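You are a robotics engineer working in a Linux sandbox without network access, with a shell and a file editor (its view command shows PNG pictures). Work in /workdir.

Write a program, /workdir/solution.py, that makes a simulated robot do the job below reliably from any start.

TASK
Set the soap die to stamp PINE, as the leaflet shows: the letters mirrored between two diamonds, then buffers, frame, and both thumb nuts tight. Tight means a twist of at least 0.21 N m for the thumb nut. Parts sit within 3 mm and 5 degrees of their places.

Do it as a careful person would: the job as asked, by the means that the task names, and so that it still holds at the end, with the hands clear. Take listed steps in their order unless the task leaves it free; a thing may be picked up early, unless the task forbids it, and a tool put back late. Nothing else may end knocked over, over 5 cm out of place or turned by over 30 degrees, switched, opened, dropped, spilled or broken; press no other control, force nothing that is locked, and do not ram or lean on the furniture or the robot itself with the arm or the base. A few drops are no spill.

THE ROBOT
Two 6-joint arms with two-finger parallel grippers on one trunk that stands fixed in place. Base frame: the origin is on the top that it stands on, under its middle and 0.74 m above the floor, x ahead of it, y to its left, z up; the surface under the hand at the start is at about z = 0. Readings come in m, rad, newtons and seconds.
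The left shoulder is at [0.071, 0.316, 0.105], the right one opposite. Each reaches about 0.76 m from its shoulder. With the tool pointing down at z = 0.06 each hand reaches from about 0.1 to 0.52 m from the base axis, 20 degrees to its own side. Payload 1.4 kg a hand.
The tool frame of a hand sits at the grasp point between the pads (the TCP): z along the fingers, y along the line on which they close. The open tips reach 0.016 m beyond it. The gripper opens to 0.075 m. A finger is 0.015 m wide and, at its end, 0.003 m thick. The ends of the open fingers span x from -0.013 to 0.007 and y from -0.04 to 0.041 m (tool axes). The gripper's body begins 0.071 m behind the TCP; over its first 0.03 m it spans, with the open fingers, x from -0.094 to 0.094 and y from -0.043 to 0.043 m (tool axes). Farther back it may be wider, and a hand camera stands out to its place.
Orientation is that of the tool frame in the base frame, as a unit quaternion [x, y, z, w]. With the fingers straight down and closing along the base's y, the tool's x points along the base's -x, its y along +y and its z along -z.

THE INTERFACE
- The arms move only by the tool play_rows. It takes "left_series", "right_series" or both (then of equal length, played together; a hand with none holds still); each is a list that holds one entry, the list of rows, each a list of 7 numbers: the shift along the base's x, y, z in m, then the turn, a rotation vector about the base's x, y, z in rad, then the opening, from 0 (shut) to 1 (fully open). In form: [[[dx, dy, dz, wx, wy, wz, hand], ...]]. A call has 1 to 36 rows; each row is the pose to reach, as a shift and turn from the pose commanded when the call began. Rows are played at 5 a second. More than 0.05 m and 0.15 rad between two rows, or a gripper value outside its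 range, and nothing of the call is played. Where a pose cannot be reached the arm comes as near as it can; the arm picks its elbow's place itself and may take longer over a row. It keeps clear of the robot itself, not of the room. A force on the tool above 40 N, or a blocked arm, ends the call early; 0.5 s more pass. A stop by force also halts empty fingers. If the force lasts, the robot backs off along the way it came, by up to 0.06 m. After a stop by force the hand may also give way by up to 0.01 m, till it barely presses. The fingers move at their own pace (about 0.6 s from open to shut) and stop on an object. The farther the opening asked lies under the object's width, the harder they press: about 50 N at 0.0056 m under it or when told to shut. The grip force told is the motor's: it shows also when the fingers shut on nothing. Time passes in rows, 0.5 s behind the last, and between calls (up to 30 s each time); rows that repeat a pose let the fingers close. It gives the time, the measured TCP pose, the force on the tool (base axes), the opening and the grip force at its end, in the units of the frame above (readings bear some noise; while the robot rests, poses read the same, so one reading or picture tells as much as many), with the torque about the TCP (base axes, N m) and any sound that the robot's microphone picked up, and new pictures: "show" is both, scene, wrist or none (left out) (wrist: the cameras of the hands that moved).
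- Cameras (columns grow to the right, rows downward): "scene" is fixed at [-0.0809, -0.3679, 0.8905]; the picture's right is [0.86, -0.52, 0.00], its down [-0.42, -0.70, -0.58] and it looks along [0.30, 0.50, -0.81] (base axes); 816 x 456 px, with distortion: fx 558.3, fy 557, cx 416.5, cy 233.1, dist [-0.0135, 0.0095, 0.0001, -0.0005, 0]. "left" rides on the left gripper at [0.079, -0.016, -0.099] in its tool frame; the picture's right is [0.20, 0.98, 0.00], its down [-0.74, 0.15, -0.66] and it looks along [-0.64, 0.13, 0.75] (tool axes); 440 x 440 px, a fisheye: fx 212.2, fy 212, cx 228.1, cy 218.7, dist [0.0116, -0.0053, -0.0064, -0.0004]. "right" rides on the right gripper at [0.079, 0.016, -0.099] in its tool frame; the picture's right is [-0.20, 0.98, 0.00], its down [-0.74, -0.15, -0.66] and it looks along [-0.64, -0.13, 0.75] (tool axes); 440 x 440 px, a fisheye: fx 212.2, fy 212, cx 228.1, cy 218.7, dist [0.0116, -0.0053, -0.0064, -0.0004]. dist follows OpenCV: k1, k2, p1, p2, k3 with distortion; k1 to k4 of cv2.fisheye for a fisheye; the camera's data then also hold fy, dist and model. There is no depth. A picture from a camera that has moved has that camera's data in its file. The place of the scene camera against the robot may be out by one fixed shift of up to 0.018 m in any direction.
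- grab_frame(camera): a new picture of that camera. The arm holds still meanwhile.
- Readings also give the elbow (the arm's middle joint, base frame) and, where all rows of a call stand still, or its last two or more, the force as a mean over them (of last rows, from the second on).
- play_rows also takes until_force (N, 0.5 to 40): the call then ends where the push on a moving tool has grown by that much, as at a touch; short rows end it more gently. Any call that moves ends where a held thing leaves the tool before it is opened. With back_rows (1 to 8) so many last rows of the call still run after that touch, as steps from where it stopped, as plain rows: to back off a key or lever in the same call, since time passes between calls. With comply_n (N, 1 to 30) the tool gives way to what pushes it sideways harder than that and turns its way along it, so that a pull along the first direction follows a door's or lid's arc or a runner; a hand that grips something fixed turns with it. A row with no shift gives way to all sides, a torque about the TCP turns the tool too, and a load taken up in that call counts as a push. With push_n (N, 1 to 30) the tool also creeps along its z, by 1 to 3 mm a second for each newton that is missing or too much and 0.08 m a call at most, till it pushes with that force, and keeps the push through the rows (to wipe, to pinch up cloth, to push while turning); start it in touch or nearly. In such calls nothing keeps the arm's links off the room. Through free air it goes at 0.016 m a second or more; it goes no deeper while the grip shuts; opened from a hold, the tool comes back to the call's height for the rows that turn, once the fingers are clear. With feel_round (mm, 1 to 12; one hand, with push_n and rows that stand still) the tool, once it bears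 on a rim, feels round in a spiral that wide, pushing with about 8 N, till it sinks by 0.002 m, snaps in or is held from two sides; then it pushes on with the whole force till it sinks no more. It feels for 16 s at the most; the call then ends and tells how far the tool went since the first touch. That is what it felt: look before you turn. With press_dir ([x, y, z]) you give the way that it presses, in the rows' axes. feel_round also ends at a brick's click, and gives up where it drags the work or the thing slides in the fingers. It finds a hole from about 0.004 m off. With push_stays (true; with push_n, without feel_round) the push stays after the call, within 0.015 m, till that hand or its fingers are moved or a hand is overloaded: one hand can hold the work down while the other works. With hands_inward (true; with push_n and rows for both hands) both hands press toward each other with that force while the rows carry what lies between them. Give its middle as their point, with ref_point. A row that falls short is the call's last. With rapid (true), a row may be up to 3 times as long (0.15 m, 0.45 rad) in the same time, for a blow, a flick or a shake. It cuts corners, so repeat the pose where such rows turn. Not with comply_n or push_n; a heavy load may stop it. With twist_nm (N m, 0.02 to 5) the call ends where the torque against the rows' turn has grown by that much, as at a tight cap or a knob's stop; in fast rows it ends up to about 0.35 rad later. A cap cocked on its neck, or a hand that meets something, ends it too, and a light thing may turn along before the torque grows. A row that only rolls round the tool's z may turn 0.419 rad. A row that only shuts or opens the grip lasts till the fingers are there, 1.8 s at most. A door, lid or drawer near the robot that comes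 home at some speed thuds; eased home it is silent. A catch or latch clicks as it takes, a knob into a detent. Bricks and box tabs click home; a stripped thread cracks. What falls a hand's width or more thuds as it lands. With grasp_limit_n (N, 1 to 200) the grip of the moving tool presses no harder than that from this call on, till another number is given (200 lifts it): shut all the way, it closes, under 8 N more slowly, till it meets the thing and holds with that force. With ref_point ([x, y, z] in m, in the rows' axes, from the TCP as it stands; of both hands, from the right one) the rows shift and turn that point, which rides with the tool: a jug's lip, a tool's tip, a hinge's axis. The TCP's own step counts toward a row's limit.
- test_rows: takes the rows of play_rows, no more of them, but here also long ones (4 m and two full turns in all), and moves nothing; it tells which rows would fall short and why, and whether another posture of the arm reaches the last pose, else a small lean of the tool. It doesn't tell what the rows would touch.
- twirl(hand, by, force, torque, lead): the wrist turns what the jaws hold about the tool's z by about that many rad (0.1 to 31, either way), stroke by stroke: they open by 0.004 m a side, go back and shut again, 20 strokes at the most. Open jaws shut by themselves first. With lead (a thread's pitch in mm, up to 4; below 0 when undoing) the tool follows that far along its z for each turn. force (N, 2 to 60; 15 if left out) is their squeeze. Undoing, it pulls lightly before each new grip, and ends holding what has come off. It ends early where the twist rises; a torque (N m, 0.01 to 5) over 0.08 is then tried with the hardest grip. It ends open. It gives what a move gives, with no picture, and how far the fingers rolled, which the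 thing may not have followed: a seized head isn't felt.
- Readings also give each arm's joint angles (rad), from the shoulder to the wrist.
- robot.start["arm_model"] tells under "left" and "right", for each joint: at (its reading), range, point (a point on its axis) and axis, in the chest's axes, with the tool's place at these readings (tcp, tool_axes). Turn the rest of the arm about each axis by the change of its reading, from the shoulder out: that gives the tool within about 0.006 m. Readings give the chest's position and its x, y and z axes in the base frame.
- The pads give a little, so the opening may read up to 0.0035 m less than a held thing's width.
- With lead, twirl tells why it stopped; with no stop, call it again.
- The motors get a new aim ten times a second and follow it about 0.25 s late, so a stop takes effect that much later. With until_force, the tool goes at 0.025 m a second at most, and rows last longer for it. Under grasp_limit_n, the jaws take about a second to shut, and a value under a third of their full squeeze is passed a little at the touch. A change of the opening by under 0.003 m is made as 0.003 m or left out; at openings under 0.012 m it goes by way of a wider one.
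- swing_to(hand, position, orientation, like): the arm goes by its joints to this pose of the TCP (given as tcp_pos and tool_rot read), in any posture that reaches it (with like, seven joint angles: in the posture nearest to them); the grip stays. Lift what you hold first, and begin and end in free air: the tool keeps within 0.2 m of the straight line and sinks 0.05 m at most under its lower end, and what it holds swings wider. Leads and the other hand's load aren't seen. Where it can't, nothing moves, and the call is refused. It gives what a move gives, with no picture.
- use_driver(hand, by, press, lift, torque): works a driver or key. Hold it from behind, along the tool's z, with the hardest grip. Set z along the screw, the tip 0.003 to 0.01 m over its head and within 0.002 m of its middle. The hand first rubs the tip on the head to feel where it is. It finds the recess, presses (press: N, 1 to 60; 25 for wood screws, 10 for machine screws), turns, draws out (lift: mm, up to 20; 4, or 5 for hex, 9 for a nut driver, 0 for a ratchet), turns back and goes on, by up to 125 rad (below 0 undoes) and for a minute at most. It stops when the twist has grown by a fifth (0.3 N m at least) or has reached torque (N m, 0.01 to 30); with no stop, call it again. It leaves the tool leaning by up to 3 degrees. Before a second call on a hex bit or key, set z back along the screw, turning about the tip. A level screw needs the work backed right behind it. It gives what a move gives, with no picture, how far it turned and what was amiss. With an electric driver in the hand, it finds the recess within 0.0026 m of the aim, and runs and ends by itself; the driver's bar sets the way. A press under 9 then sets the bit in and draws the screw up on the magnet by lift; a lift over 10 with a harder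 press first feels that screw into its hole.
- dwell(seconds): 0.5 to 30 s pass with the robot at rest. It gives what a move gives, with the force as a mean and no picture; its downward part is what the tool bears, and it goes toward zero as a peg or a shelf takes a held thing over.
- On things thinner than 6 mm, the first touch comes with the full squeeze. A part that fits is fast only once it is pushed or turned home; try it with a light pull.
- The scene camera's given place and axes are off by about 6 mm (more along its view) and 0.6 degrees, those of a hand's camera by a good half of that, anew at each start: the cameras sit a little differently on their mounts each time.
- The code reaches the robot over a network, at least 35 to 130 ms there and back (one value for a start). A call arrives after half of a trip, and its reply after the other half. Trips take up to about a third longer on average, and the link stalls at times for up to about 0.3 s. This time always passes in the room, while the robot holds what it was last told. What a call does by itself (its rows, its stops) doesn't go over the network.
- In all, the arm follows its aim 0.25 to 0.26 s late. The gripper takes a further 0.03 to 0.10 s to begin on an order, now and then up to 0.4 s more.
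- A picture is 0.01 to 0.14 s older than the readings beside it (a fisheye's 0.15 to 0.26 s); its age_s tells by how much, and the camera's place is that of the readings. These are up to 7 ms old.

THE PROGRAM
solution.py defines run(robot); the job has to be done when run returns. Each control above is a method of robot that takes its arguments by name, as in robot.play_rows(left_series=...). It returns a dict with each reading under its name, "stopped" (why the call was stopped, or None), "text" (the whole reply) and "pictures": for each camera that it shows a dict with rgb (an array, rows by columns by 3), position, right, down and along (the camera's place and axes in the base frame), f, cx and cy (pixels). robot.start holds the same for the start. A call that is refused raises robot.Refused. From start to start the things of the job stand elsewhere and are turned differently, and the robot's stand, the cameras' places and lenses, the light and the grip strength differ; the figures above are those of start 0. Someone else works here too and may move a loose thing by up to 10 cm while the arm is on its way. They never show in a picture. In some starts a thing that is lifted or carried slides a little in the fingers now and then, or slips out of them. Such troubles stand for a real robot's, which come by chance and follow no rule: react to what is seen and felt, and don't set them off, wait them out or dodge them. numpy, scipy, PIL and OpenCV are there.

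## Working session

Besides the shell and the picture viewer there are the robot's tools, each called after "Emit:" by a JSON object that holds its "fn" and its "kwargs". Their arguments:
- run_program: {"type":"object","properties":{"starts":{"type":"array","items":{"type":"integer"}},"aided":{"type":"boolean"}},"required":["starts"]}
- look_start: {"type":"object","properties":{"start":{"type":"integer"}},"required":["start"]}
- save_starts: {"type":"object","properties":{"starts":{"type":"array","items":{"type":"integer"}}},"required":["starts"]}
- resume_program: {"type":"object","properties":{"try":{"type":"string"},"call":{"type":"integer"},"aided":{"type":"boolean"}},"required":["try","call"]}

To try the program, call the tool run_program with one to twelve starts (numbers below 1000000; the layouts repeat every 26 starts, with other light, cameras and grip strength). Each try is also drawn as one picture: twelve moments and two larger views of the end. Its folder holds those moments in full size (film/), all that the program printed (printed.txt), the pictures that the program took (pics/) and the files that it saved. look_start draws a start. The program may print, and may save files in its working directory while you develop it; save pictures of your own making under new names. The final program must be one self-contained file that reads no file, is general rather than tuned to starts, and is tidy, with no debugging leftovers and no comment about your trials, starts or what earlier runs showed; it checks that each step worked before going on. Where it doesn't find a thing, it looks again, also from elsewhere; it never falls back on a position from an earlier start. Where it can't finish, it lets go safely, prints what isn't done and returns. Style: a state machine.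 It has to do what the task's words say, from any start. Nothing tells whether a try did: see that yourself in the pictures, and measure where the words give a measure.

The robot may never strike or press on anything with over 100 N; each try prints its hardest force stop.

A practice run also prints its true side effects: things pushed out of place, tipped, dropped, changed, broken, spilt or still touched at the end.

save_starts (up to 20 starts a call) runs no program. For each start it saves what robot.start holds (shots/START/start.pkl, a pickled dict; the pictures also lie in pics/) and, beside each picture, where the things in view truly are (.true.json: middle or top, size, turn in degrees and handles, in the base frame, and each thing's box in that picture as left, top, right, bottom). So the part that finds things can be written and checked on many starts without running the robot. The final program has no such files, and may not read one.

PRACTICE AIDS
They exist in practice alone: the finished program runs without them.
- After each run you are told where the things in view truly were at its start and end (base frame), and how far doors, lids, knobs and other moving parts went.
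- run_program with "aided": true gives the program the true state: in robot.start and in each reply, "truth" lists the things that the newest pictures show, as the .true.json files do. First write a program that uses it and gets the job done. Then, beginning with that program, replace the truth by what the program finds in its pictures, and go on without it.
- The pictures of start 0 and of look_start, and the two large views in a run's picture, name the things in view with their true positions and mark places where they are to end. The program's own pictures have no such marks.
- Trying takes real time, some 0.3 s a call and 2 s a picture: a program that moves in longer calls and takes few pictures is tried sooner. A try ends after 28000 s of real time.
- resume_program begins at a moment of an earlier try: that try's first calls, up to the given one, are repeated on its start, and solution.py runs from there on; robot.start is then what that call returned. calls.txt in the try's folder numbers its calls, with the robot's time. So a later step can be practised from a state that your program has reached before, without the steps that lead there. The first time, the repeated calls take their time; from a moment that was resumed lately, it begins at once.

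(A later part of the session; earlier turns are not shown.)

```bash
cd /workdir && cat src/00*.py src/10_geometry.py src/20_arm.py src/30_view.py src/40_shapes.py
```

```text
import contextlib
import itertools
from dataclasses import dataclass

import cv2
import numpy as np
from scipy.spatial.transform import Rotation

DEG = np.pi / 180
MM = 1e-3
X, Y, Z = np.eye(3)


# ---------------------------------------------------------------- geometry

def unit(v):
    return v / (np.linalg.norm(v, axis=-1, keepdims=True) + 1e-12)


def rot(vector):
    return Rotation.from_rotvec(vector).as_matrix()


def pose(rotation=np.eye(3), place=(0, 0, 0)):
    """A 4x4 pose, or a stack of them."""
    rotation = np.asarray(rotation)
    T = np.zeros(rotation.shape[:-2] + (4, 4))
    T[..., :3, :3], T[..., :3, 3], T[..., 3, 3] = rotation, place, 1
    return T


def flat(x=0.0, y=0.0, z=0.0, yaw=0.0):
    return pose(rot(Z * yaw), (x, y, z))


def turned(*vectors):
    """Poses that are turned by these rotation vectors, given in degrees."""
    return pose(rot(np.array(vectors) * DEG))


def inv(T):
    back = np.swapaxes(T[..., :3, :3], -1, -2)
    return pose(back, -(back @ T[..., :3, 3:])[..., 0])


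def apply(T, points):
    return np.asarray(points) @ T[:3, :3].T + T[:3, 3]


def heading(T):
    return np.arctan2(T[1, 0], T[0, 0])


def wrap(angle, period=2 * np.pi):
    return (angle + period / 2) % period - period / 2


def lean(T):
    return np.arccos(np.clip(T[..., 2, 2], -1, 1))


def moved(T, step):
    """T shifted by step[:3] and turned about its own origin by step[3:], in base axes."""
    step = np.asarray(step, float)
    return pose(rot(step[..., 3:]) @ T[..., :3, :3], T[..., :3, 3] + step[..., :3])


def shifted(T, shift):
    return pose(T[..., :3, :3], T[..., :3, 3] + shift)


def step_to(A, B):
    """The step for which moved(A, step) is B."""
    turn = Rotation.from_matrix(B[..., :3, :3] @ np.swapaxes(A[..., :3, :3], -1, -2)).as_rotvec()
    return np.concatenate([B[..., :3, 3] - A[..., :3, 3], turn], -1)


def upright(T, z):
    """T laid level at the height z, with its heading kept."""
    return flat(T[0, 3], T[1, 3], z, heading(T))


def spread(shift_mm, turn_deg, axes=np.eye(3)):
    """The covariance of a step, from its standard deviations along and about the given axes."""
    deviations = np.r_[np.broadcast_to(shift_mm, 3) * MM, np.broadcast_to(turn_deg, 3) * DEG]
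    both = np.kron(np.eye(2), axes)
    return both @ np.diag(deviations ** 2) @ both.T


def lever(offset):
    """The matrix that carries a small step over to a point at this offset."""
    M = np.eye(6)
    M[:3, 3:] = np.cross(np.eye(3), offset).T
    return M


# ---------------------------------------------------------------- the arms

SIDES = ('left', 'right')
JOINTS = [0, 1, 3, 4, 5, 6]
FULL_OPENING = 0.075
FRICTION_LAG = np.array([0.25, 0.7, 0.6, 0.45, 0.35, 0.3]) * DEG
JOINT_MARGIN = np.array([5, 5, 3, 2, 5, 3]) * DEG
LEAST_ELBOW_BEND, EASY_ELBOW_BEND = 28 * DEG, 39 * DEG

# How an arm truly stands against its readings: the usual size and the spread of each error.
OFFSET, SAG, PLAY, STAND, MOUNT = (slice(first, first + 6) for first in range(0, 30, 6))
ERROR_UNITS = np.r_[[DEG] * 18, ([MM] * 3 + [DEG] * 3) * 2]
ERROR_MEAN = ERROR_UNITS * np.ravel([(0, 0.4, 0.8, 0.5, 0, 0),
                                     (0, 0.06, -0.13, 0.76, 0.85, 0),
                                     (0.06, 0.01, 0, 0.01, 0.04, 0.03),
                                     (0, 0, 0, -0.05, -1.3, 0),
                                     (0, 0, 0, 0, 0, 0)])
ERROR_SPREAD = ERROR_UNITS * np.ravel([(0.6, 0.8, 0.6, 2.7, 2, 3.5),
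                                       (0.01, 0.035, 0.08, 0.22, 0.6, 0.01),
                                       (0.05, 0.02, 0.02, 0.02, 0.04, 0.04),
                                       (0.6, 0.6, 0.6, 0.2, 0.35, 0.01),
                                       (3, 3, 6, 0.4, 0.4, 0.4)])
HOME = np.array([0, 25, 75, 81, 90, 0]) * DEG


def camera_pose(picture):
    axes = np.array([picture['right'], picture['down'], picture['along']]).T
    return pose(Rotation.from_matrix(axes).as_matrix(), picture['position'])


class Arm:
    """The kinematics of one arm, its learnt errors, and what it was last told and read."""

    def __init__(self, start, side):
        model, chest = start['arm_model'][side], np.array(start['chest position'])
        self.side = side
        self.zero = np.array(model['at'])[JOINTS]
        self.limits = np.array(model['range'])[JOINTS].T
        self.points = np.array(model['point'])[JOINTS] + chest
        self.axes = unit(np.array(model['axis'])[JOINTS])
        self.skews = np.array([np.cross(np.eye(3), axis) for axis in self.axes])
        self.tool0 = pose(Rotation.from_matrix(np.array(model['tool_axes']).T).as_matrix(), model['tcp'] + chest)
        self.foot = self.points[0]
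        self.home, self.home_load = self.chain(HOME)[0][:3, 3], self.load(HOME)
        self.errors = ERROR_MEAN.copy()
        self.read(start)
        self.command, self.grip = self.q.copy(), FULL_OPENING
        self.given_mount = inv(self.chain(self.q)[0]) @ camera_pose(start['pictures'][side])
        self.white, self.barred, self.droop = None, [], np.zeros(6)

    def chain(self, q):
        """The tool's pose as read, and each joint's axis and point, for one or many postures."""
        turn = (q - self.zero)[..., None, None]
        R = np.eye(3) + np.sin(turn) * self.skews + (1 - np.cos(turn)) * (self.skews @ self.skews)
        links = pose(R, self.points - (R @ self.points[..., None])[..., 0])
        for i in range(1, 6):
            links[..., i, :, :] = links[..., i - 1, :, :] @ links[..., i, :, :]
        axes = (links[..., :3, :3] @ self.axes[..., None])[..., 0]
        points = (links[..., :3, :3] @ self.points[..., None])[..., 0] + links[..., :3, 3]
        return links[..., 5, :, :] @ self.tool0, axes, points

    def jacobian(self, q):
        T, axes, points = self.chain(q)
        return T, np.swapaxes(np.concatenate([np.cross(axes, T[..., None, :3, 3] - points), axes], -1), -1, -2)

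    def load(self, q):
        """The torque that the arm's own weight puts on each joint."""
        T, axes, p = self.chain(q)
        p = np.moveaxis(p, -2, 0)
        masses = ((1.4, (p[1] + p[2]) / 2, 1), (1.0, (p[2] + p[3]) / 2, 2), (0.45, p[4], 3),
                  (0.75, 0.6 * p[5] + 0.4 * T[..., :3, 3], 5))
        moments = sum(np.cross(centre - p, -9.81 * mass * Z).T * (np.arange(6) <= last)
                      for mass, centre, last in masses)
        return (np.moveaxis(moments.T, 0, -2) * axes).sum(-1)

    def stand(self, errors):
        """How the whole arm is displaced: such that the TCP of its home posture is nearly where it reads."""
        R, bent = rot(errors[STAND][3:]), self.chain(HOME + errors[OFFSET] + errors[SAG] * self.home_load)[0]
        return pose(R, self.home + errors[STAND][:3] - R @ bent[:3, 3])

    def tool_at(self, q, play=0.0, errors=None, load=None):
        """Where the tool truly is when the joints read q."""
        e = self.errors if errors is None else errors
        load = self.load(q) if load is None else load
        return self.stand(e) @ self.chain(q + e[OFFSET] + e[SAG] * load + e[PLAY] * play)[0]

    def mount(self, errors=None):
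        return self.given_mount @ moved(np.eye(4), (self.errors if errors is None else errors)[MOUNT])

    @property
    def play(self):
        return np.tanh((self.q - self.command) / 0.004)

    @property
    def tool(self):
        return self.tool_at(self.q, self.play)

    def solve(self, T, elbow_bend=LEAST_ELBOW_BEND):
        """The joint readings that put the tool at T (one pose or many), and whether it is in reach."""
        goal = inv(self.stand(self.errors)) @ T
        q = np.zeros(T.shape[:-2] + (6,)) + [0, 0.3, 1.5, 1.2, np.pi / 2, 0]
        azimuth = self.azimuth(goal[..., :3, 3])
        q[..., 0] = azimuth * self.axes[0, 2]
        q[..., 5] = wrap(np.arctan2(-goal[..., 0, 1], goal[..., 1, 1]) - azimuth)
        for _ in range(25):
            now, J = self.jacobian(q)
            miss = step_to(now, goal)
            Jt = np.swapaxes(J, -1, -2)
            change = np.linalg.solve(Jt @ J + 2e-5 * np.eye(6), Jt @ miss[..., None])[..., 0]
            q = q + change / np.maximum(1, np.abs(change).max(-1, keepdims=True) / 0.4)
            if np.abs(miss).max() < 1e-5:
                break
        q[..., 5] = wrap(q[..., 5])
        true = q
        for _ in range(3):
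            q = true - self.errors[OFFSET] - self.errors[SAG] * self.load(q)
        inside = (q > self.limits[0] + JOINT_MARGIN) & (q < self.limits[1] - JOINT_MARGIN)
        return q, inside.all(-1) & (q[..., 2] > elbow_bend) & (np.abs(miss).max(-1) < 3e-4)

    def learn_droop(self, q):
        """Takes in how far the joints came to rest from a posture that they were sent to through free air."""
        self.droop = np.clip(self.droop + 0.3 * np.clip(self.q - q, -FRICTION_LAG, FRICTION_LAG), -FRICTION_LAG, FRICTION_LAG)

    def azimuth(self, place):
        return np.arctan2(place[..., 1] - self.foot[1], place[..., 0] - self.foot[0])

    def radius(self, place):
        return np.hypot(place[..., 1] - self.foot[1], place[..., 0] - self.foot[0])

    def read(self, reply):
        """Takes the joint angles from a reply and sharpens them with the finer reading of the TCP."""
        q = np.array(reply[f'{self.side}_joint angles'])[JOINTS]
        T, J = self.jacobian(q)
        told = pose(Rotation.from_quat(reply[f'{self.side}_tool_rot']).as_matrix(), reply[f'{self.side}_tcp_pos'])
        self.q = q + J.T @ np.linalg.solve(J @ J.T + np.diag([0.002] * 3 + [0.5] * 3), step_to(T, told))
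        self.opening = reply[f'{self.side}_opening']

    def read_picture(self, picture):
        """Takes the joint angles from the camera's place that comes with a picture."""
        for _ in range(3):
            T, J = self.jacobian(self.q)
            self.q = self.q + np.linalg.solve(J, step_to(T, camera_pose(picture) @ inv(self.given_mount)))


def hand_down(place, yaw):
    """The tool pointing down at a place, closing across the direction yaw."""
    return pose(rot(Z * yaw) @ np.diag([-1.0, 1, -1]), place)


# ---------------------------------------------------------------- pictures

FINGER_SECTIONS = ((0.0165, -0.005, 0.007, 0.003), (-0.012, -0.020, 0.012, 0.008),
                   (-0.056, -0.040, 0.018, 0.024), (-0.075, -0.040, 0.018, 0.024))
FINGER_TIPS = np.array([[0.0043, -0.039, 0.0153], [0.0043, 0.039, 0.0153]])
TABLE_COLOUR = np.array([220.0, 208.0, 168.0])


class View:
    """One picture of a hand camera, with the arm's state when it was taken."""

    def __init__(self, arm, picture):
        arm.read_picture(picture)
        self.arm, self.raw = arm, picture['rgb']
        self.focal = np.array([picture['f'], picture['fy']])
        self.centre = np.array([picture['cx'], picture['cy']])
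        self.distortion = np.array(picture['dist'])
        self.q, self.play, self.opening = arm.q.copy(), arm.play, arm.opening
        self.load = arm.load(self.q)
        self._colour = self._clear = None
        self.update()

    def update(self):
        self.tool = self.arm.tool_at(self.q, self.play, load=self.load)
        self.camera = self.tool @ self.arm.mount()
        self.eye = self.camera[:3, 3]

    def _bend(self, angle):
        return 1 + np.polyval(np.r_[self.distortion[::-1], 0], angle ** 2)

    def project_local(self, points):
        radius = np.hypot(points[..., 0], points[..., 1]) + 1e-12
        angle = np.arctan2(radius, points[..., 2])
        return points[..., :2] * (angle * self._bend(angle) / radius)[..., None] * self.focal + self.centre

    def project(self, points):
        return self.project_local(apply(inv(self.camera), points))

    def rays_local(self, pixels):
        plane = (np.asarray(pixels, float) - self.centre) / self.focal
        radius = np.linalg.norm(plane, axis=-1, keepdims=True) + 1e-12
        angle = radius
        for _ in range(6):
            angle = radius / self._bend(angle)
        return np.concatenate([plane * np.sin(angle) / radius, np.cos(angle)], -1)

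    def ground(self, pixels, z):
        """Where the rays of these pixels meet the level z."""
        rays = self.rays_local(pixels) @ self.camera[:3, :3].T
        return self.eye + rays * (z - self.eye[2]) / np.minimum(rays[..., 2:], -1e-3)

    @property
    def ahead(self):
        """The place, a block's height over the table, on which the picture's open part is centred."""
        return self.ground(self.centre + (0, -25), 0.03)

    @property
    def colour(self):
        """The picture with the camera's colour cast taken out, so that the table has its usual colour."""
        if self._colour is None:
            self._colour = (self.raw * (TABLE_COLOUR / self.arm.white)).astype(np.float32)
        return self._colour

    @property
    def clear(self):
        """Which pixels lie inside the lens's circle and beside the hand."""
        if self._clear is None:
            rows, columns = np.indices(self.raw.shape[:2])
            rays = self.rays_local(np.dstack([columns, rows])[::4, ::4])
            in_tool = rays @ self.arm.mount()[:3, :3].T
            free = (rays[..., 2] > np.cos(62 * DEG)) & (np.arctan2(-in_tool[..., 0], in_tool[..., 2]) < 60 * DEG)
            mask = cv2.resize(free.astype(np.uint8), rows.shape[::-1], interpolation=cv2.INTER_NEAREST)
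            for side in (-1, 1):
                rings = [[(x, side * (self.opening / 2 + y), z) for x in (x0, x1) for y in (0, thick)]
                         for z, x0, x1, thick in FINGER_SECTIONS]
                for a, b in zip(rings, rings[1:]):
                    corners = self.project_local(apply(inv(self.arm.mount()), np.array(a + b)))
                    cv2.fillConvexPoly(mask, cv2.convexHull(np.round(corners).astype(np.int32)), 0)
            self._clear = cv2.erode(mask, np.ones((5, 5), np.uint8), borderValue=0)
        return self._clear

    def sample(self, image, pixels, how=cv2.INTER_LINEAR):
        grid = pixels.astype(np.float32).reshape(-1, pixels.shape[-2], 2)
        return cv2.remap(image, grid, None, how).reshape(pixels.shape[:-1] + image.shape[2:])

    def sees(self, points, blockers=()):
        """Which of these points are in the picture, hidden neither by the hand nor by a blocking body."""
        seen = self.sample(self.clear, self.project(points), cv2.INTER_NEAREST) > 0
        for body in blockers:
            seen &= ~body.hides(self.eye, points)
        return seen

    def forget_pixels(self):
        self._colour = self._clear = None


# ---------------------------------------------------------------- the things and their edges

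# Mixes of red, green and blue that fall off across an edge, from the face to what lies beyond it;
# the last one may rise as well.
NONE, BRIGHT, DARK, GREY, STRIPE, RUBBER, BLUE, BLUE_RIM, BRASS, BROWN, GLYPH, EITHER = range(12)
CONTRASTS = np.array([(0, 0, 0), (0.3, 0.4, 0.3), (-0.3, -0.4, -0.3), (-0.5, -0.5, 1), (0.7, -0.7, 0),
                      (0.5, -0.8, 0), (-0.7, 0, 0.7), (-0.9, 0, 0.4), (-1, 2, -1.2), (0.45, 0, -0.9),
                      (0.2, 0.5, 0), (0.3, 0.4, 0)], np.float32)


def rectangle(half_x, half_y, y=0.0):
    return np.array([(-half_x, y - half_y), (half_x, y - half_y), (half_x, y + half_y), (-half_x, y + half_y)])


def circle(radius, x=0.0, corners=24):
    turn = np.arange(corners) * 2 * np.pi / corners
    return np.c_[x + radius * np.cos(turn), radius * np.sin(turn)]


def edge(a, b, face, side, contrasts, step):
    """Sample points of an edge between two faces: place, direction, both normals and three contrasts,
    which apply when only the first face, only the second or both are turned to the camera."""
    length = np.linalg.norm(b - a)
    count = max(1, int(round(length / step)) - 1)
    share = np.arange(1, count + 1)[:, None] / (count + 1)
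    return np.hstack([a + share * (b - a), np.tile(np.r_[(b - a) / length, face, side, contrasts], (count, 1))])


def outline(corners, z, face, contrasts, step):
    """The edges of a level polygon; what it bounds lies to the left of its sides."""
    points = np.c_[corners, np.full(len(corners), z)]
    return np.vstack([edge(a, b, face, unit(np.cross(b - a, Z)), contrasts, step)
                      for a, b in zip(points, np.roll(points, -1, 0))])


def mark(corners, z, contrast, step, face=Z):
    return outline(corners, z, face, (contrast, NONE, contrast), step)


def prism(corners, bottom, top, contrasts, step, top_contrasts=None):
    """The edges of an upright prism; the contrasts are those of its caps' edges."""
    points = np.c_[corners, np.zeros(len(corners))]
    normals = unit(np.cross(np.roll(points, -1, 0) - points, Z))
    posts = [edge(p + bottom * Z, p + top * Z, before, after, (contrasts[1], contrasts[1], NONE), step)
             for p, before, after in zip(points, np.roll(normals, 1, 0), normals)]
    caps = [outline(corners, top, Z, top_contrasts or contrasts, step), outline(corners, bottom, -Z, contrasts, step)]
    return np.vstack(caps + posts)


@dataclass(eq=False)
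class Shape:
    name: str
    half: np.ndarray
    edges: np.ndarray
    round: bool = False


@dataclass(eq=False)
class Body:
    """A thing of a known shape; T is the pose of its middle."""
    shape: Shape
    T: np.ndarray
    sure: bool = True

    @property
    def place(self):
        return self.T[:3, 3]

    def hides(self, eye, points, margin=1.2 * MM):
        """Which of the points lie behind this body, seen from the eye."""
        back = inv(self.T)
        start, way = apply(back, eye), (points - eye) @ self.T[:3, :3]
        half = self.shape.half + margin
        with np.errstate(divide='ignore', invalid='ignore'):
            ends = np.stack([(-half - start) / way, (half - start) / way])
        enter, leave = ends.min(0).max(-1), ends.max(0).min(-1)
        return (enter < leave) & (leave > 0) & (enter < 1)

    def distance(self, points):
        """How far the points are outside this body (below zero: inside)."""
        local = np.abs((points - self.place) @ self.T[:3, :3])
        if self.shape.round:
            local = np.stack([np.hypot(local[..., 0], local[..., 1]), 0 * local[..., 1], local[..., 2]], -1)
        over = local - self.shape.half
        return np.linalg.norm(np.maximum(over, 0), axis=-1) + np.minimum(over.max(-1), 0)


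def lug_end(way):
    """The outer edges of a lug at the die's foot; the upper one counts only where the die does not hide it."""
    a, b = (0.152 * way + y * Y - DIE_TOP * Z for y in (-0.011, 0.011))
    return np.vstack([edge(a + 0.0046 * Z, b + 0.0046 * Z, unit(0.85 * way + Z), way, (GREY, NONE, NONE), 1.5 * MM),
                      edge(a, b, -Z, way, (NONE, GREY, NONE), 1.5 * MM)])


DIE_HEIGHT = 0.020
DIE_TOP = DIE_HEIGHT / 2
STRIPE_Y = -0.03375
STUD_X, STUD_TOP = 0.100, 0.052
DIE = Shape('die', np.array([0.130, 0.040, DIE_TOP]), np.vstack([
    outline(rectangle(0.130, 0.0403, 0.0004), DIE_TOP, Z, (GREY, NONE, NONE), 3 * MM),
    mark(rectangle(0.080, 0.00295, STRIPE_Y), DIE_TOP, STRIPE, 3 * MM),
    mark(rectangle(0.0774, 0.0162), DIE_TOP, DARK, 2.5 * MM), lug_end(X), lug_end(-X)]))
TRAY_FLOOR = 0.005
TRAY = Shape('tray', np.array([0.100, 0.110, 0.006]),
             prism(rectangle(0.100, 0.110), -0.006, 0.006, (BROWN, BROWN, NONE), 4 * MM))
BOARD = Shape('peg board', np.array([0.110, 0.022, 0.004]),
              prism(rectangle(0.110, 0.022), -0.004, 0.004, (BROWN, BROWN, NONE), 3 * MM))
LEAFLET = Shape('leaflet', np.array([0.230, 0.100, 0.150]), None)
LEAFLET_LEAN = 20 * DEG
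PEG = Shape('peg', np.array([0.003, 0.003, 0.008]), None, True)
STUD = Shape('stud', np.array([0.004, 0.004, 0.016]), None, True)
FRAME = Shape('frame', np.array([0.118, 0.027, 0.003]), np.vstack(
    [prism(rectangle(0.118, 0.027), -0.003, 0.003, (BLUE_RIM, BLUE_RIM, NONE), 3 * MM),
     mark(rectangle(0.078, 0.0165)[::-1], 0.003, BLUE, 3 * MM)]
    + [mark(circle(0.005, x, 12)[::-1], 0.003, BLUE, 3 * MM) for x in (-0.1, 0.1)]))
BUFFER = Shape('buffer', np.array([0.011, 0.011, 0.006]), np.vstack(
    [prism(circle(0.011), -0.006, 0.006, (RUBBER, RUBBER, NONE), 1.5 * MM)]
    + [mark(circle(0.0043, 0, 12)[::-1], 0.006 * side, RUBBER, 1.5 * MM, side * Z) for side in (-1, 1)]), True)
NUT = Shape('thumb nut', np.array([0.015, 0.015, 0.0075]), np.vstack(
    [prism(circle(0.0148), -0.002, 0.0075, (BRASS, BROWN, EITHER), 1.5 * MM),
     outline(circle(0.0078), -0.0075, -Z, (NONE, NONE, BRIGHT), 1.5 * MM)]
    + [mark(circle(0.0042, 0, 12)[::-1], 0.0075 * side, BRIGHT, 1.5 * MM, side * Z) for side in (-1, 1)]), True)


def glyph_outlines(w=8.4, h=11.45, t=4.25):
    """The outlines of the mirrored glyphs on upright blocks, in mm."""
    v, g, m = w - t, h - t, t / 2
    return {
        'diamond': [[(0, -9.85), (7.55, 0), (0, 9.85), (-7.55, 0)]],
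        'P': [[(v, -h), (w, -h), (w, h), (-4.75, h), (-w, 8.55), (-w, -0.25), (-4.75, -3.1), (v, -3.1)],
              [(-v, 1.1), (-v, g), (v, g), (v, 1.1)]],
        'I': [[(-5.5, -h), (5.5, -h), (5.5, -g), (m, -g), (m, g), (5.5, g), (5.5, h), (-5.5, h), (-5.5, g),
               (-m, g), (-m, -g), (-5.5, -g)]],
        'N': [[(-w, -h), (-v, -h), (v, 3), (v, -h), (w, -h), (w, h), (v, h), (-v, -3), (-v, h), (-w, h)]],
        'E': [[(-w, -h), (w, -h), (w, h), (-w, h), (-w, g), (v, g), (v, m), (-6.4, m), (-6.4, -m), (v, -m),
               (v, -g), (-w, -g)]],
        'L': [[(-w, -h), (w, -h), (w, h), (v, h), (v, -g), (-w, -g)]],
        'T': [[(-m, -h), (m, -h), (m, g), (w, g), (w, h), (-w, h), (-w, g), (-m, g)]],
        'H': [[(-w, -h), (-v, -h), (-v, -m), (v, -m), (v, -h), (w, -h), (w, h), (v, h), (v, m), (-v, m),
               (-v, h), (-w, h)]]}


GLYPHS = glyph_outlines()
BLOCK_HALF = np.array([0.011, 0.015, 0.014])
BLOCKS = {name: Shape(name, BLOCK_HALF, np.vstack(
    [prism(rectangle(0.0111, 0.0149), -0.0124, 0.0116, (BROWN, BROWN, NONE), 2 * MM, (NONE, BROWN, NONE)),
     mark(rectangle(0.0103, 0.0144), 0.0117, DARK, 2.5 * MM)]
    + [mark(np.array(corners) * MM, 0.014, GLYPH, 1.6 * MM) for corners in outlines]))
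    for name, outlines in GLYPHS.items()}
PLATE = np.c_[np.mgrid[-0.009:0.009:7j, -0.013:0.013:9j].reshape(2, -1).T, np.full(63, 0.012)]
# A block's bare body with each kind of face up, and how the block is turned in it.
CUBOIDS = [(Shape('cuboid', half, prism(rectangle(*half[:2]), -half[2], half[2], (BRASS, BROWN, EITHER), 2 * MM)), turn)
           for turn in turned(0 * Z, 90 * X, 90 * Y) for half in [np.abs(apply(turn, (0.0111, 0.0149, 0.012)))]]cat: 'src/00*.py': No such file or directory
```

```bash
cd /workdir && cat src/45_fit.py src/50_calibration.py src/60_finding.py
```

```text
# ---------------------------------------------------------------- fitting a shape to pictures

EDGE_NOISE, EDGE_BIAS = 0.9, 0.25
LOOSE = spread(12, 4)


@dataclass
class Fit:
    T: np.ndarray
    information: np.ndarray
    support: float
    count: int

    def good(self, support, count):
        return self.support >= support and self.count >= count


def match_edges(view, edges, T, reach, blockers):
    """For the edge points that the view should show: where the picture has the edge, and how clearly."""
    eye = apply(inv(T), view.eye)
    towards = unit(eye - edges[:, :3])
    first, second = (towards * edges[:, 6:9]).sum(1) > 0, (towards * edges[:, 9:12]).sum(1) > 0
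    contrast = np.select([first & second, first, second], [edges[:, 14], edges[:, 12], edges[:, 13]]).astype(int)
    keep = (contrast != NONE) & view.sees(apply(T, edges[:, :3]), blockers)
    edges, contrast = edges[keep], contrast[keep]
    if not len(edges):
        return None
    at, ahead, beyond = view.project(apply(T, edges[:, :3] + 1e-4 * np.stack(
        [0 * edges[:, :3], edges[:, 3:6], edges[:, 9:12]])))
    along = unit(ahead - at)
    normal = along[:, ::-1] * [1, -1]
    normal *= np.sign((normal * (beyond - at)).sum(1))[:, None]
    offsets = np.arange(-reach - 1.5, reach + 1.6, 0.5)
    pixels = at[:, None] + offsets[:, None] * normal[:, None] + np.array([-1, 0, 1])[:, None, None, None] * along[:, None]
    colours = view.sample(view.colour, pixels, cv2.INTER_CUBIC).mean(0)
    gain = np.clip(100 / (colours.mean((1, 2)) + 1), 1, 2)
    profile = (colours * CONTRASTS[contrast][:, None]).sum(-1) * gain[:, None]
    fall = profile[:, :-2] - profile[:, 2:]
    fall = (fall[:, :-2] + 2 * fall[:, 1:-1] + fall[:, 2:]) / 4
    fall[contrast == EITHER] = np.abs(fall[contrast == EITHER])
    before, here, after, offsets = fall[:, :-2], fall[:, 1:-1], fall[:, 2:], offsets[3:-3]
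    peaks = np.where((here >= before) & (here > after), here, 0)
    best = np.arange(len(edges)), np.argmax(peaks * np.exp(-0.5 * (offsets / reach) ** 2), 1)
    bend = np.minimum(before[best] - 2 * here[best] + after[best], -1e-6)
    offset = offsets[best[1]] + 0.5 * np.clip(0.5 * (before[best] - after[best]) / bend, -1, 1)
    return edges[:, :3], at + offset[:, None] * normal, normal, np.clip((peaks[best] - 3) / 5, 0, 1), contrast


def edge_misses(view, T, points, found, normal):
    """How many pixels each edge point is off, and how that changes with a step of T."""
    world = apply(T, points)
    pixels = view.project(world + 1e-5 * np.vstack([np.zeros(3), np.eye(3)])[:, None])
    miss = ((pixels - found) * normal).sum(-1)
    slope = (miss[1:] - miss[0]).T / 1e-5
    return miss[0], np.hstack([slope, np.cross(world - T[:3, 3], slope)])


def fit(shape, guess, views, prior, blockers=(), reaches=(6, 3, 2), start=None):
    """The pose near the guess (whose covariance is prior) at which the shape's edges meet the pictures'."""
    T, stiffness = guess if start is None else start, np.linalg.inv(prior)
    information, hits = np.zeros((6, 6)), np.zeros(0)
    for reach in reaches:
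        matches = [(view, match_edges(view, shape.edges, T, reach, blockers)) for view in views]
        for width in np.maximum(reach * np.array([0.6, 0.36, 0.22]), 0.7):
            information, pull, hits = np.zeros((6, 6)), -stiffness @ step_to(guess, T), np.zeros(0)
            for view, match in matches:
                if match is not None:
                    miss, J = edge_misses(view, T, *match[:3])
                    weight = match[3] / (1 + (miss / width) ** 2) ** 2 / EDGE_NOISE ** 2
                    kinds = np.eye(len(CONTRASTS))[match[4]] * weight[:, None]
                    shared = J.T @ kinds / (kinds.sum(0) + EDGE_BIAS ** -2)
                    gain = J.T * weight - shared @ kinds.T
                    information += gain @ J
                    pull -= gain @ miss
                    hits = np.r_[hits, match[3] * np.exp(-0.5 * (miss / 0.8) ** 2)]
            T = moved(T, np.linalg.solve(information + stiffness, pull))
    return Fit(T, information, hits.mean() if len(hits) else 0.0, len(hits))


# ---------------------------------------------------------------- learning the arms' errors

MODEL_NOISE = spread(0.45, 0.2)


def table_white(views):
    """The colour that the table has in this camera."""
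    pixels = np.vstack([view.raw[view.clear > 0][::7] for view in views]).astype(float)
    pixels = pixels[(pixels[:, 1] > 0.8 * pixels[:, 0]) & (pixels[:, 2] > 0.5 * pixels[:, 0]) & (pixels[:, 1] > 90)]
    return np.median(pixels[pixels[:, 1] > np.percentile(pixels[:, 1], 30)], 0)


def find_finger_tips(views):
    """The pixels of both open finger tips, which stay dark while the background changes."""
    brightest = np.max([view.raw[..., 1] for view in views], 0).astype(np.float32)
    view, tips = views[0], []
    for tip in FINGER_TIPS:
        end, root = view.project_local(apply(inv(view.arm.given_mount), [tip, tip * [1, 1.1, 0] - 0.004 * Z]))
        left, top = int(end[0]) - 22, int(end[1]) - 18
        patch = cv2.resize(brightest[top:top + 48, left:left + 44], None, fx=8, fy=8, interpolation=cv2.INTER_CUBIC)
        dark = (patch < np.percentile(patch, [5, 55]).mean()).astype(np.uint8)
        _, labels, stats, _ = cv2.connectedComponentsWithStats(dark)
        rows, columns = np.nonzero(labels == 1 + np.argmax(stats[1:, cv2.CC_STAT_AREA]))
        pixels = (np.c_[columns, rows] + 0.5) / 8 - 0.5 + (left, top)
        advance = pixels @ unit(end - root)
        tips.append(pixels[advance > advance.max() - 2].mean(0))
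    return np.array(tips)


class Calibration:
    """Fits both arms' errors, and the places of large things at rest, to all pictures of those things."""

    def __init__(self, arms):
        self.arms = arms
        self.sightings = {arm: [] for arm in arms}
        self.tips = {}
        self.covariance = np.diag(np.tile(ERROR_SPREAD, len(arms)) ** 2)

    def add(self, view, body, found):
        carry = lever(found.T[:3, 3] - view.tool[:3, 3])
        noise = np.linalg.inv(found.information + np.linalg.inv(LOOSE) / 4) + carry @ MODEL_NOISE @ carry.T
        self.sightings[view.arm].append((view, body, inv(view.camera) @ found.T, np.linalg.inv(np.linalg.cholesky(noise))))

    def arm_misses(self, arm, errors, places):
        """The weighted misses of one arm's sightings, and those of its finger tips."""
        views, bodies, seen, weights = zip(*self.sightings[arm])
        q, play, load = (np.array([getattr(view, name) for view in views]) for name in ('q', 'play', 'load'))
        cameras = arm.tool_at(q, play, errors, load) @ arm.mount(errors)
        steps = step_to(cameras @ np.array(seen), np.array([places[body] for body in bodies]))
        return (np.array(weights) @ steps[..., None])[..., 0]

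    def solve(self, rounds=3):
        bodies = list(dict.fromkeys(sighting[1] for arm in self.arms for sighting in self.sightings[arm]))
        size = len(ERROR_MEAN)
        spreads = np.r_[np.tile(ERROR_SPREAD, len(self.arms)), np.ones(3 * len(bodies))]
        for _ in range(rounds):
            H = np.diag(spreads ** -2.0)
            pull = np.r_[np.concatenate([ERROR_MEAN - arm.errors for arm in self.arms]), np.zeros(3 * len(bodies))]
            pull /= spreads ** 2
            for k, arm in enumerate(self.arms):
                columns = np.r_[k * size:(k + 1) * size, len(self.arms) * size:len(spreads)]
                for misses in (self._sighting_misses, self._tip_misses):
                    miss = misses(arm, bodies, np.zeros(len(columns)))
                    if not miss.size:
                        continue
                    J = np.stack([(misses(arm, bodies, step) - miss).ravel() / 1e-6
                                  for step in 1e-6 * np.eye(len(columns))], 1)
                    weight = np.repeat(1 / (1 + (miss ** 2).mean(1) / 6), miss.shape[1])
                    H[np.ix_(columns, columns)] += J.T @ (J * weight[:, None])
                    pull[columns] -= J.T @ (weight * miss.ravel())
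            self.covariance = np.linalg.inv(H)
            change = self.covariance @ pull
            for k, arm in enumerate(self.arms):
                arm.errors = arm.errors + change[k * size:(k + 1) * size]
            for body, (dx, dy, turn) in zip(bodies, change[len(self.arms) * size:].reshape(-1, 3)):
                body.T = moved(body.T, (dx, dy, 0, 0, 0, turn))

    def _sighting_misses(self, arm, bodies, step):
        if not self.sightings[arm]:
            return np.zeros(0)
        size = len(ERROR_MEAN)
        places = {body: moved(body.T, (dx, dy, 0, 0, 0, turn)) if dx or dy or turn else body.T
                  for body, (dx, dy, turn) in zip(bodies, step[size:].reshape(-1, 3))}
        return self.arm_misses(arm, arm.errors + step[:size], places)

    def _tip_misses(self, arm, bodies, step):
        if arm not in self.tips:
            return np.zeros(0)
        view, pixels = self.tips[arm]
        mount = arm.mount(arm.errors + step[:len(ERROR_MEAN)])
        return (view.project_local(apply(inv(mount), FINGER_TIPS)) - pixels).reshape(1, -1) / 0.5


# ---------------------------------------------------------------- finding things

FALLEN = 45 * DEG


def patches(view, mask, z, least):
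    """The patches of a pixel mask, laid on the level z: middle, heading, length, width and points of each."""
    count, labels, stats, _ = cv2.connectedComponentsWithStats((mask & (view.clear > 0)).astype(np.uint8))
    for label in np.nonzero(stats[:, cv2.CC_STAT_AREA] >= least)[0]:
        if label == 0:
            continue
        points = view.ground(np.argwhere(labels == label)[:, ::-1], z)
        if np.linalg.norm(points - view.eye, axis=1).max() > 0.75:
            continue
        middle, sides, turn = cv2.minAreaRect(points[:, :2].astype(np.float32))
        turn = turn * DEG + (np.pi / 2 if sides[1] > sides[0] else 0)
        yield flat(*middle, z, turn), max(sides), min(sides), points


def best_fit(fits):
    return max(fits, key=lambda found: found.support * min(found.count, 150), default=None)


def find_die(view):
    """The die, from its red stripe."""
    red, green, blue = np.moveaxis(view.colour, -1, 0)
    stripe = (red > 1.6 * green) & (red > 90) & (green < 1.5 * blue + 8)
    return best_fit(fit(DIE, T @ flat(yaw=turn) @ flat(y=-STRIPE_Y, z=-DIE_TOP), [view], LOOSE, reaches=(8, 5, 3, 2, 2))
                    for T, length, width, _ in patches(view, stripe, DIE_HEIGHT, 60)
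                    if 0.135 < length < 0.19 and width < 0.016 for turn in (0, np.pi))


def find_frame(view):
    red, green, blue = np.moveaxis(view.colour, -1, 0)
    paint = (blue > 1.4 * red + 8) & (blue > 1.15 * green)
    return best_fit(fit(FRAME, shifted(T, -FRAME.half * Z), [view], LOOSE, reaches=(8, 5, 3, 2, 2))
                    for T, length, width, _ in patches(view, paint, 0.019, 250)
                    if 0.205 < length < 0.28 and 0.04 < width < 0.085)


def wood_mask(view):
    red, green, blue = np.moveaxis(view.colour, -1, 0)
    return cv2.morphologyEx((blue < 0.52 * red).astype(np.uint8), cv2.MORPH_CLOSE, np.ones((7, 7), np.uint8)) > 0


def find_tray(view):
    return best_fit(fit(TRAY, shifted(T, -TRAY.half * Z) @ flat(yaw=turn), [view], LOOSE, reaches=(10, 6, 3, 2, 2))
                    for T, length, width, _ in patches(view, wood_mask(view), 0.012, 2000)
                    if 0.205 < length < 0.26 and 0.187 < width < 0.235 for turn in (0, np.pi / 2))


def find_board(view):
    return best_fit(fit(BOARD, shifted(T, -BOARD.half * Z), [view], spread((15, 15, 1), (0.5, 0.5, 6)),
                        reaches=(12, 8, 5, 3, 2))
                    for T, length, width, _ in patches(view, wood_mask(view), 0.008, 600)
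                    if 0.205 < length < 0.275 and 0.038 < width < 0.085)


def find_leaflet(views, die):
    """The leaflet, from the line behind the die at which the table gives way to its bluer paper."""
    corner, cell = np.array([-0.45, 0]), 0.01
    cells = apply(die, np.dstack([corner + cell * np.moveaxis(np.indices((91, 41)), 0, -1), np.full((91, 41), -DIE_TOP)]))
    red, _, blue = np.moveaxis([view.sample(view.colour, view.project(cells)) for view in views], -1, 0)
    seen = (red > 100) & (red < 250) & [view.sees(cells) & (np.linalg.norm(cells - view.eye, axis=-1) < 0.6) for view in views]
    blueness = np.ma.array(np.clip(blue / (red + 1), 0.65, 0.92), mask=~seen).mean(0).filled(np.nan)
    guesses = np.mgrid[-0.16:0.16:17j, 0.07:0.3:47j, -26:26:27j].reshape(3, -1).T
    feet = pose(rot(guesses[:, 2:] * DEG * Z), guesses * [1, 1, 0])
    strip = np.mgrid[-0.2:0.2:21j, 0.005:0.025:3j].reshape(2, -1)

    def along(strip):
        places = feet[:, :2, :2] @ strip + feet[:, :2, 3:] - corner[:, None]
        return blueness[tuple(np.round(places[:, k] / cell).astype(int).clip(0, blueness.shape[k] - 1) for k in (0, 1))]

    foot = feet[np.argmax(np.nan_to_num(along(strip) - along(strip * [[1], [-1]])).mean(1))]
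    leaning = die @ foot @ pose(rot(-LEAFLET_LEAN * X), (0, -0.015, -DIE_TOP))
    return Body(LEAFLET, leaning @ flat(0, *LEAFLET.half[1:]))


def glyph_templates(turns=36, reach=18):
    """Each glyph on its plate at each turn, one sample a millimetre, and where the plate lies."""
    x, y = np.meshgrid(np.arange(-reach, reach + 1), np.arange(-reach, reach + 1))
    templates, plates = [], []
    for turn in np.arange(turns) * 2 * np.pi / turns:
        R = rot(Z * turn)[:2, :2]
        plates.append((np.abs(np.dstack([x, y]) @ R) < (10, 14)).all(-1).ravel())
        for outlines in GLYPHS.values():
            fine = np.zeros((4 * len(x),) * 2, np.float32)
            cv2.fillPoly(fine, [np.round((np.array(c) @ R.T + reach) * 4 + 1.5).astype(np.int32) for c in outlines], 1)
            drawn = cv2.GaussianBlur(cv2.resize(fine, x.shape, interpolation=cv2.INTER_AREA), (0, 0), 1.0).ravel()
            templates.append(unit((drawn - drawn[plates[-1]].mean()) * plates[-1]))
    return np.array(templates, np.float32), np.array(plates, np.float32)


GLYPH_TEMPLATES, GLYPH_PLATES = glyph_templates()


def level_grid(middle, half, z, step=MM):
    along = np.arange(-half, half + step / 2, step)
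    x, y = np.meshgrid(middle[0] + along, middle[1] + along)
    return np.dstack([x, y, np.full_like(x, z)])


def read_glyph(view, middle, z):
    """The glyph that matches best near a place on the level z: how well, its block's shape and pose."""
    patch = view.sample(view.colour, view.project(level_grid(middle, 0.025, z)))[..., 1]
    windows = np.lib.stride_tricks.sliding_window_view(patch, (37, 37)).reshape(-1, 37 * 37)
    variance = (windows ** 2) @ GLYPH_PLATES.T - (windows @ GLYPH_PLATES.T) ** 2 / GLYPH_PLATES.sum(1)
    match = windows @ GLYPH_TEMPLATES.T / np.sqrt(np.repeat(variance, len(GLYPHS), 1) + 2e4)
    row, column, turn, glyph = np.unravel_index(np.argmax(match), (15, 15, len(GLYPH_PLATES), len(GLYPHS)))
    T = flat(middle[0] + (column - 7) * MM, middle[1] + (row - 7) * MM, z - BLOCK_HALF[2],
             turn * 2 * np.pi / len(GLYPH_PLATES))
    return match.max(), list(BLOCKS.values())[glyph], T


def is_black(colours):
    return (colours[..., 0] < 85) & (colours[..., 1] > 0.7 * colours[..., 0] - 8)


def glyph_places(view, middle, half, z):
    """Places on the level z where the picture has yellow amid black."""
    grid = level_grid(middle, half, z, 2 * MM)
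    pixels = view.project(grid)
    colours, clear = view.sample(view.colour, pixels), view.sample(view.clear, pixels, cv2.INTER_NEAREST) > 0
    red, green, _ = np.moveaxis(colours, -1, 0)
    black = cv2.blur((clear & is_black(colours)).astype(np.float32), (13, 13))
    yellow = cv2.blur((clear & (green > 95) & (green > 0.76 * red)).astype(np.float32), (9, 9))
    score = cv2.GaussianBlur(np.minimum(black, 0.3) * np.minimum(yellow, 0.5), (0, 0), 2.5)
    return grid[(score > 0.02) & (score == cv2.dilate(score, np.ones((9, 9))))]


def rubber_mask(view):
    red, green, blue = np.moveaxis(view.colour, -1, 0)
    return (red > 2.9 * green) & (red > 50)


def brass_mask(view):
    smooth = cv2.GaussianBlur(view.colour, (0, 0), 0.8)
    red, green, blue = np.moveaxis(smooth, -1, 0)
    return (smooth @ CONTRASTS[BRASS] > 4 + 0.1 * red) & (red > 0.98 * green) & (red > 50)


def surfaces(shape):
    """The heights on which a loose part may stand: the table's and that of its own stand."""
    return np.array([0, {BUFFER: 0.008, NUT: 0.008, FRAME: 0.014}.get(shape, TRAY_FLOOR)])


def face_up(shape, T):
    """A buffer is the same either way up."""
    return T @ np.diag([1, -1, -1, 1]) if shape is BUFFER and T[2, 2] < 0 else T


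def fit_level(shape, T, height, views, blockers=()):
    return fit(shape, upright(T, height), views, spread((5, 5, 0.4), (0.4, 0.4, 6)), blockers, (5, 3, 2, 2))


def set_down(shape, found, views, blockers):
    """The fit of a part that stands level on a surface, where the pictures bear that out."""
    heights = surfaces(shape) + shape.half[2]
    height = heights[np.argmin(np.abs(heights - found.T[2, 3]))]
    if lean(found.T) < 12 * DEG and abs(height - found.T[2, 3]) < 4 * MM:
        level = fit_level(shape, found.T, height, views, blockers)
        if level.support > found.support - 0.06:
            return level
    return found


def fit_round(shape, place, views, blockers=()):
    """A round part near a place, whichever way it lies: upright, leaning, on its side or upside down."""
    ways = [(0, 0)] + [(40, k * 45) for k in range(8)] + [(90, k * 30) for k in range(6)]
    if shape is NUT:
        ways += [(180 - tip, turn + 180) for tip, turn in ways]
    fits = []
    for tip, turn in ways:
        guess = pose(rot(Z * turn * DEG) @ rot(Y * tip * DEG), place)
        fits.append(fit(shape, guess, views, spread((7, 7, 4), 15), blockers, (7, 4, 2, 2)))
        if fits[0].support > 0.72 and lean(fits[0].T) < 8 * DEG:
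            break
    best = max(fits, key=lambda found: found.support)
    best.T = face_up(shape, best.T)
    return set_down(shape, best, views, blockers)


def fit_leaning(shape, T, views, blockers=()):
    """A block or the frame near a pose, level or leaning a little."""
    tip = (8 if shape is FRAME else 22) * DEG
    guesses = [T] + [moved(T, (0, 0, 0, *(tip * way), 0)) for way in circle(1, corners=8)]
    fits = [fit(shape, guess, views, spread(7, 10), blockers, (8, 5, 3, 2, 2)) for guess in guesses]
    return set_down(shape, max(fits, key=lambda found: found.support), views, blockers)


def colour_mask(view, shape):
    return (rubber_mask if shape is BUFFER else brass_mask)(view).astype(np.uint8)


def has_colour(view, shape, T):
    """Whether a round part has its colour on the face or the side that it turns to the camera."""
    facing = np.round(unit(view.eye - T[:3, 3]) @ T[:3, 2])
    ring = apply(T, np.c_[circle(0.7 * shape.half[0]), np.full(24, facing * shape.half[2])])
    shown = view.sample(colour_mask(view, shape), view.project(ring), cv2.INTER_NEAREST)[view.sees(ring)]
    return len(shown) > 8 and shown.mean() > (0.7 if facing else 0.5)


def round_places(view, shape):
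    """Where the picture has patches of a round part's colour and size."""
    mask = cv2.morphologyEx(colour_mask(view, shape), cv2.MORPH_OPEN, np.ones((2, 2), np.uint8)) > 0
    return [shifted(T, -0.006 * Z)[:3, 3] for T, length, width, _ in patches(view, mask, 0.018, 30)
            if 1.1 < length / shape.half[0] < 3.8 and width > 0.009]


def find_blocks(view, middle, half):
    """The type blocks that stand upright in a square round a place."""
    blocks = []
    for place in glyph_places(view, middle, half, 0.032):
        match, shape, T = read_glyph(view, place, 0.032)
        if match > 0.78:
            found = fit(shape, T, [view], spread((5, 5, 6), (3, 3, 6)), reaches=(4, 3, 2, 2))
            if found.good(0.47, 60):
                blocks.append(Body(shape, found.T, sure=False))
    return blocks


def bare_places(view, middle, half):
    """Where a square round a place has solid patches of brass, as a block shows that has fallen over."""
    grid = level_grid(middle, half, 0.028, 2 * MM)
    brass = view.sample(colour_mask(view, NUT) & view.clear, view.project(grid), cv2.INTER_NEAREST)
    depth = cv2.GaussianBlur(cv2.distanceTransform(np.pad(brass, 1), cv2.DIST_L2, 5)[1:-1, 1:-1], (0, 0), 1)
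    return grid[(depth > 3.4) & (depth == cv2.dilate(depth, np.ones((9, 9))))]


def plate_evidence(view, T, blockers):
    """How strongly a view speaks for, or against, a block's black plate being where this pose has it."""
    points = apply(T, PLATE)
    weight = np.clip(unit(view.eye - points) @ T[:3, 2] - 0.1, 0, 0.3) * view.sees(points, blockers)
    return 10 * np.mean(weight * (is_black(view.sample(view.colour, view.project(points))) - 0.08))


def fit_fallen(shape, T, views, blockers=()):
    """A block near a pose, whichever way it lies: first its bare body, then the side that has the glyph."""
    grid = np.array([level_grid(T[:3, 3], 0.02, z, 2 * MM) for z in np.arange(0.018, 0.057, 0.002)])
    depths = [view.sample(cv2.distanceTransform(colour_mask(view, NUT), cv2.DIST_L2, 5), view.project(grid))
              for view in views]
    x, y, z = grid.reshape(-1, 3)[np.argmax(np.minimum(depths, 12).sum(0))]
    bodies = [(fit(cuboid, flat(x, y, max(z - cuboid.half[2] / 2, cuboid.half[2]), yaw), views,
                   spread((5, 5, 7), 12), blockers, (8, 5, 3, 2)), turn)
              for cuboid, turn in CUBOIDS for yaw in np.arange(6) * 30 * DEG]
    body, turn = max(bodies, key=lambda pair: pair[0].support)
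    fits = [fit(shape, body.T @ turn @ side @ way, views, spread(2, 3), blockers, (4, 2, 2))
            for side in turned(*np.outer((0, 90, 180, 270), Y)) for way in turned(0 * Z, 180 * Z)]
    fits.append(fit_leaning(shape, T, views, blockers))
    return max(fits, key=lambda found: found.support + sum(plate_evidence(view, found.T, blockers) for view in views))


def shows_table(view, points):
    """Which of these points have the colour of bare table."""
    red, green, blue = np.moveaxis(view.sample(view.colour, view.project(points)), -1, 0)
    return ((red > 70) & (np.abs(green / (red + 1) - 0.93) < 0.07) & (np.abs(blue / (red + 1) - 0.7) < 0.17)
            & (np.linalg.norm(points - view.eye, axis=-1) < 0.5))
```

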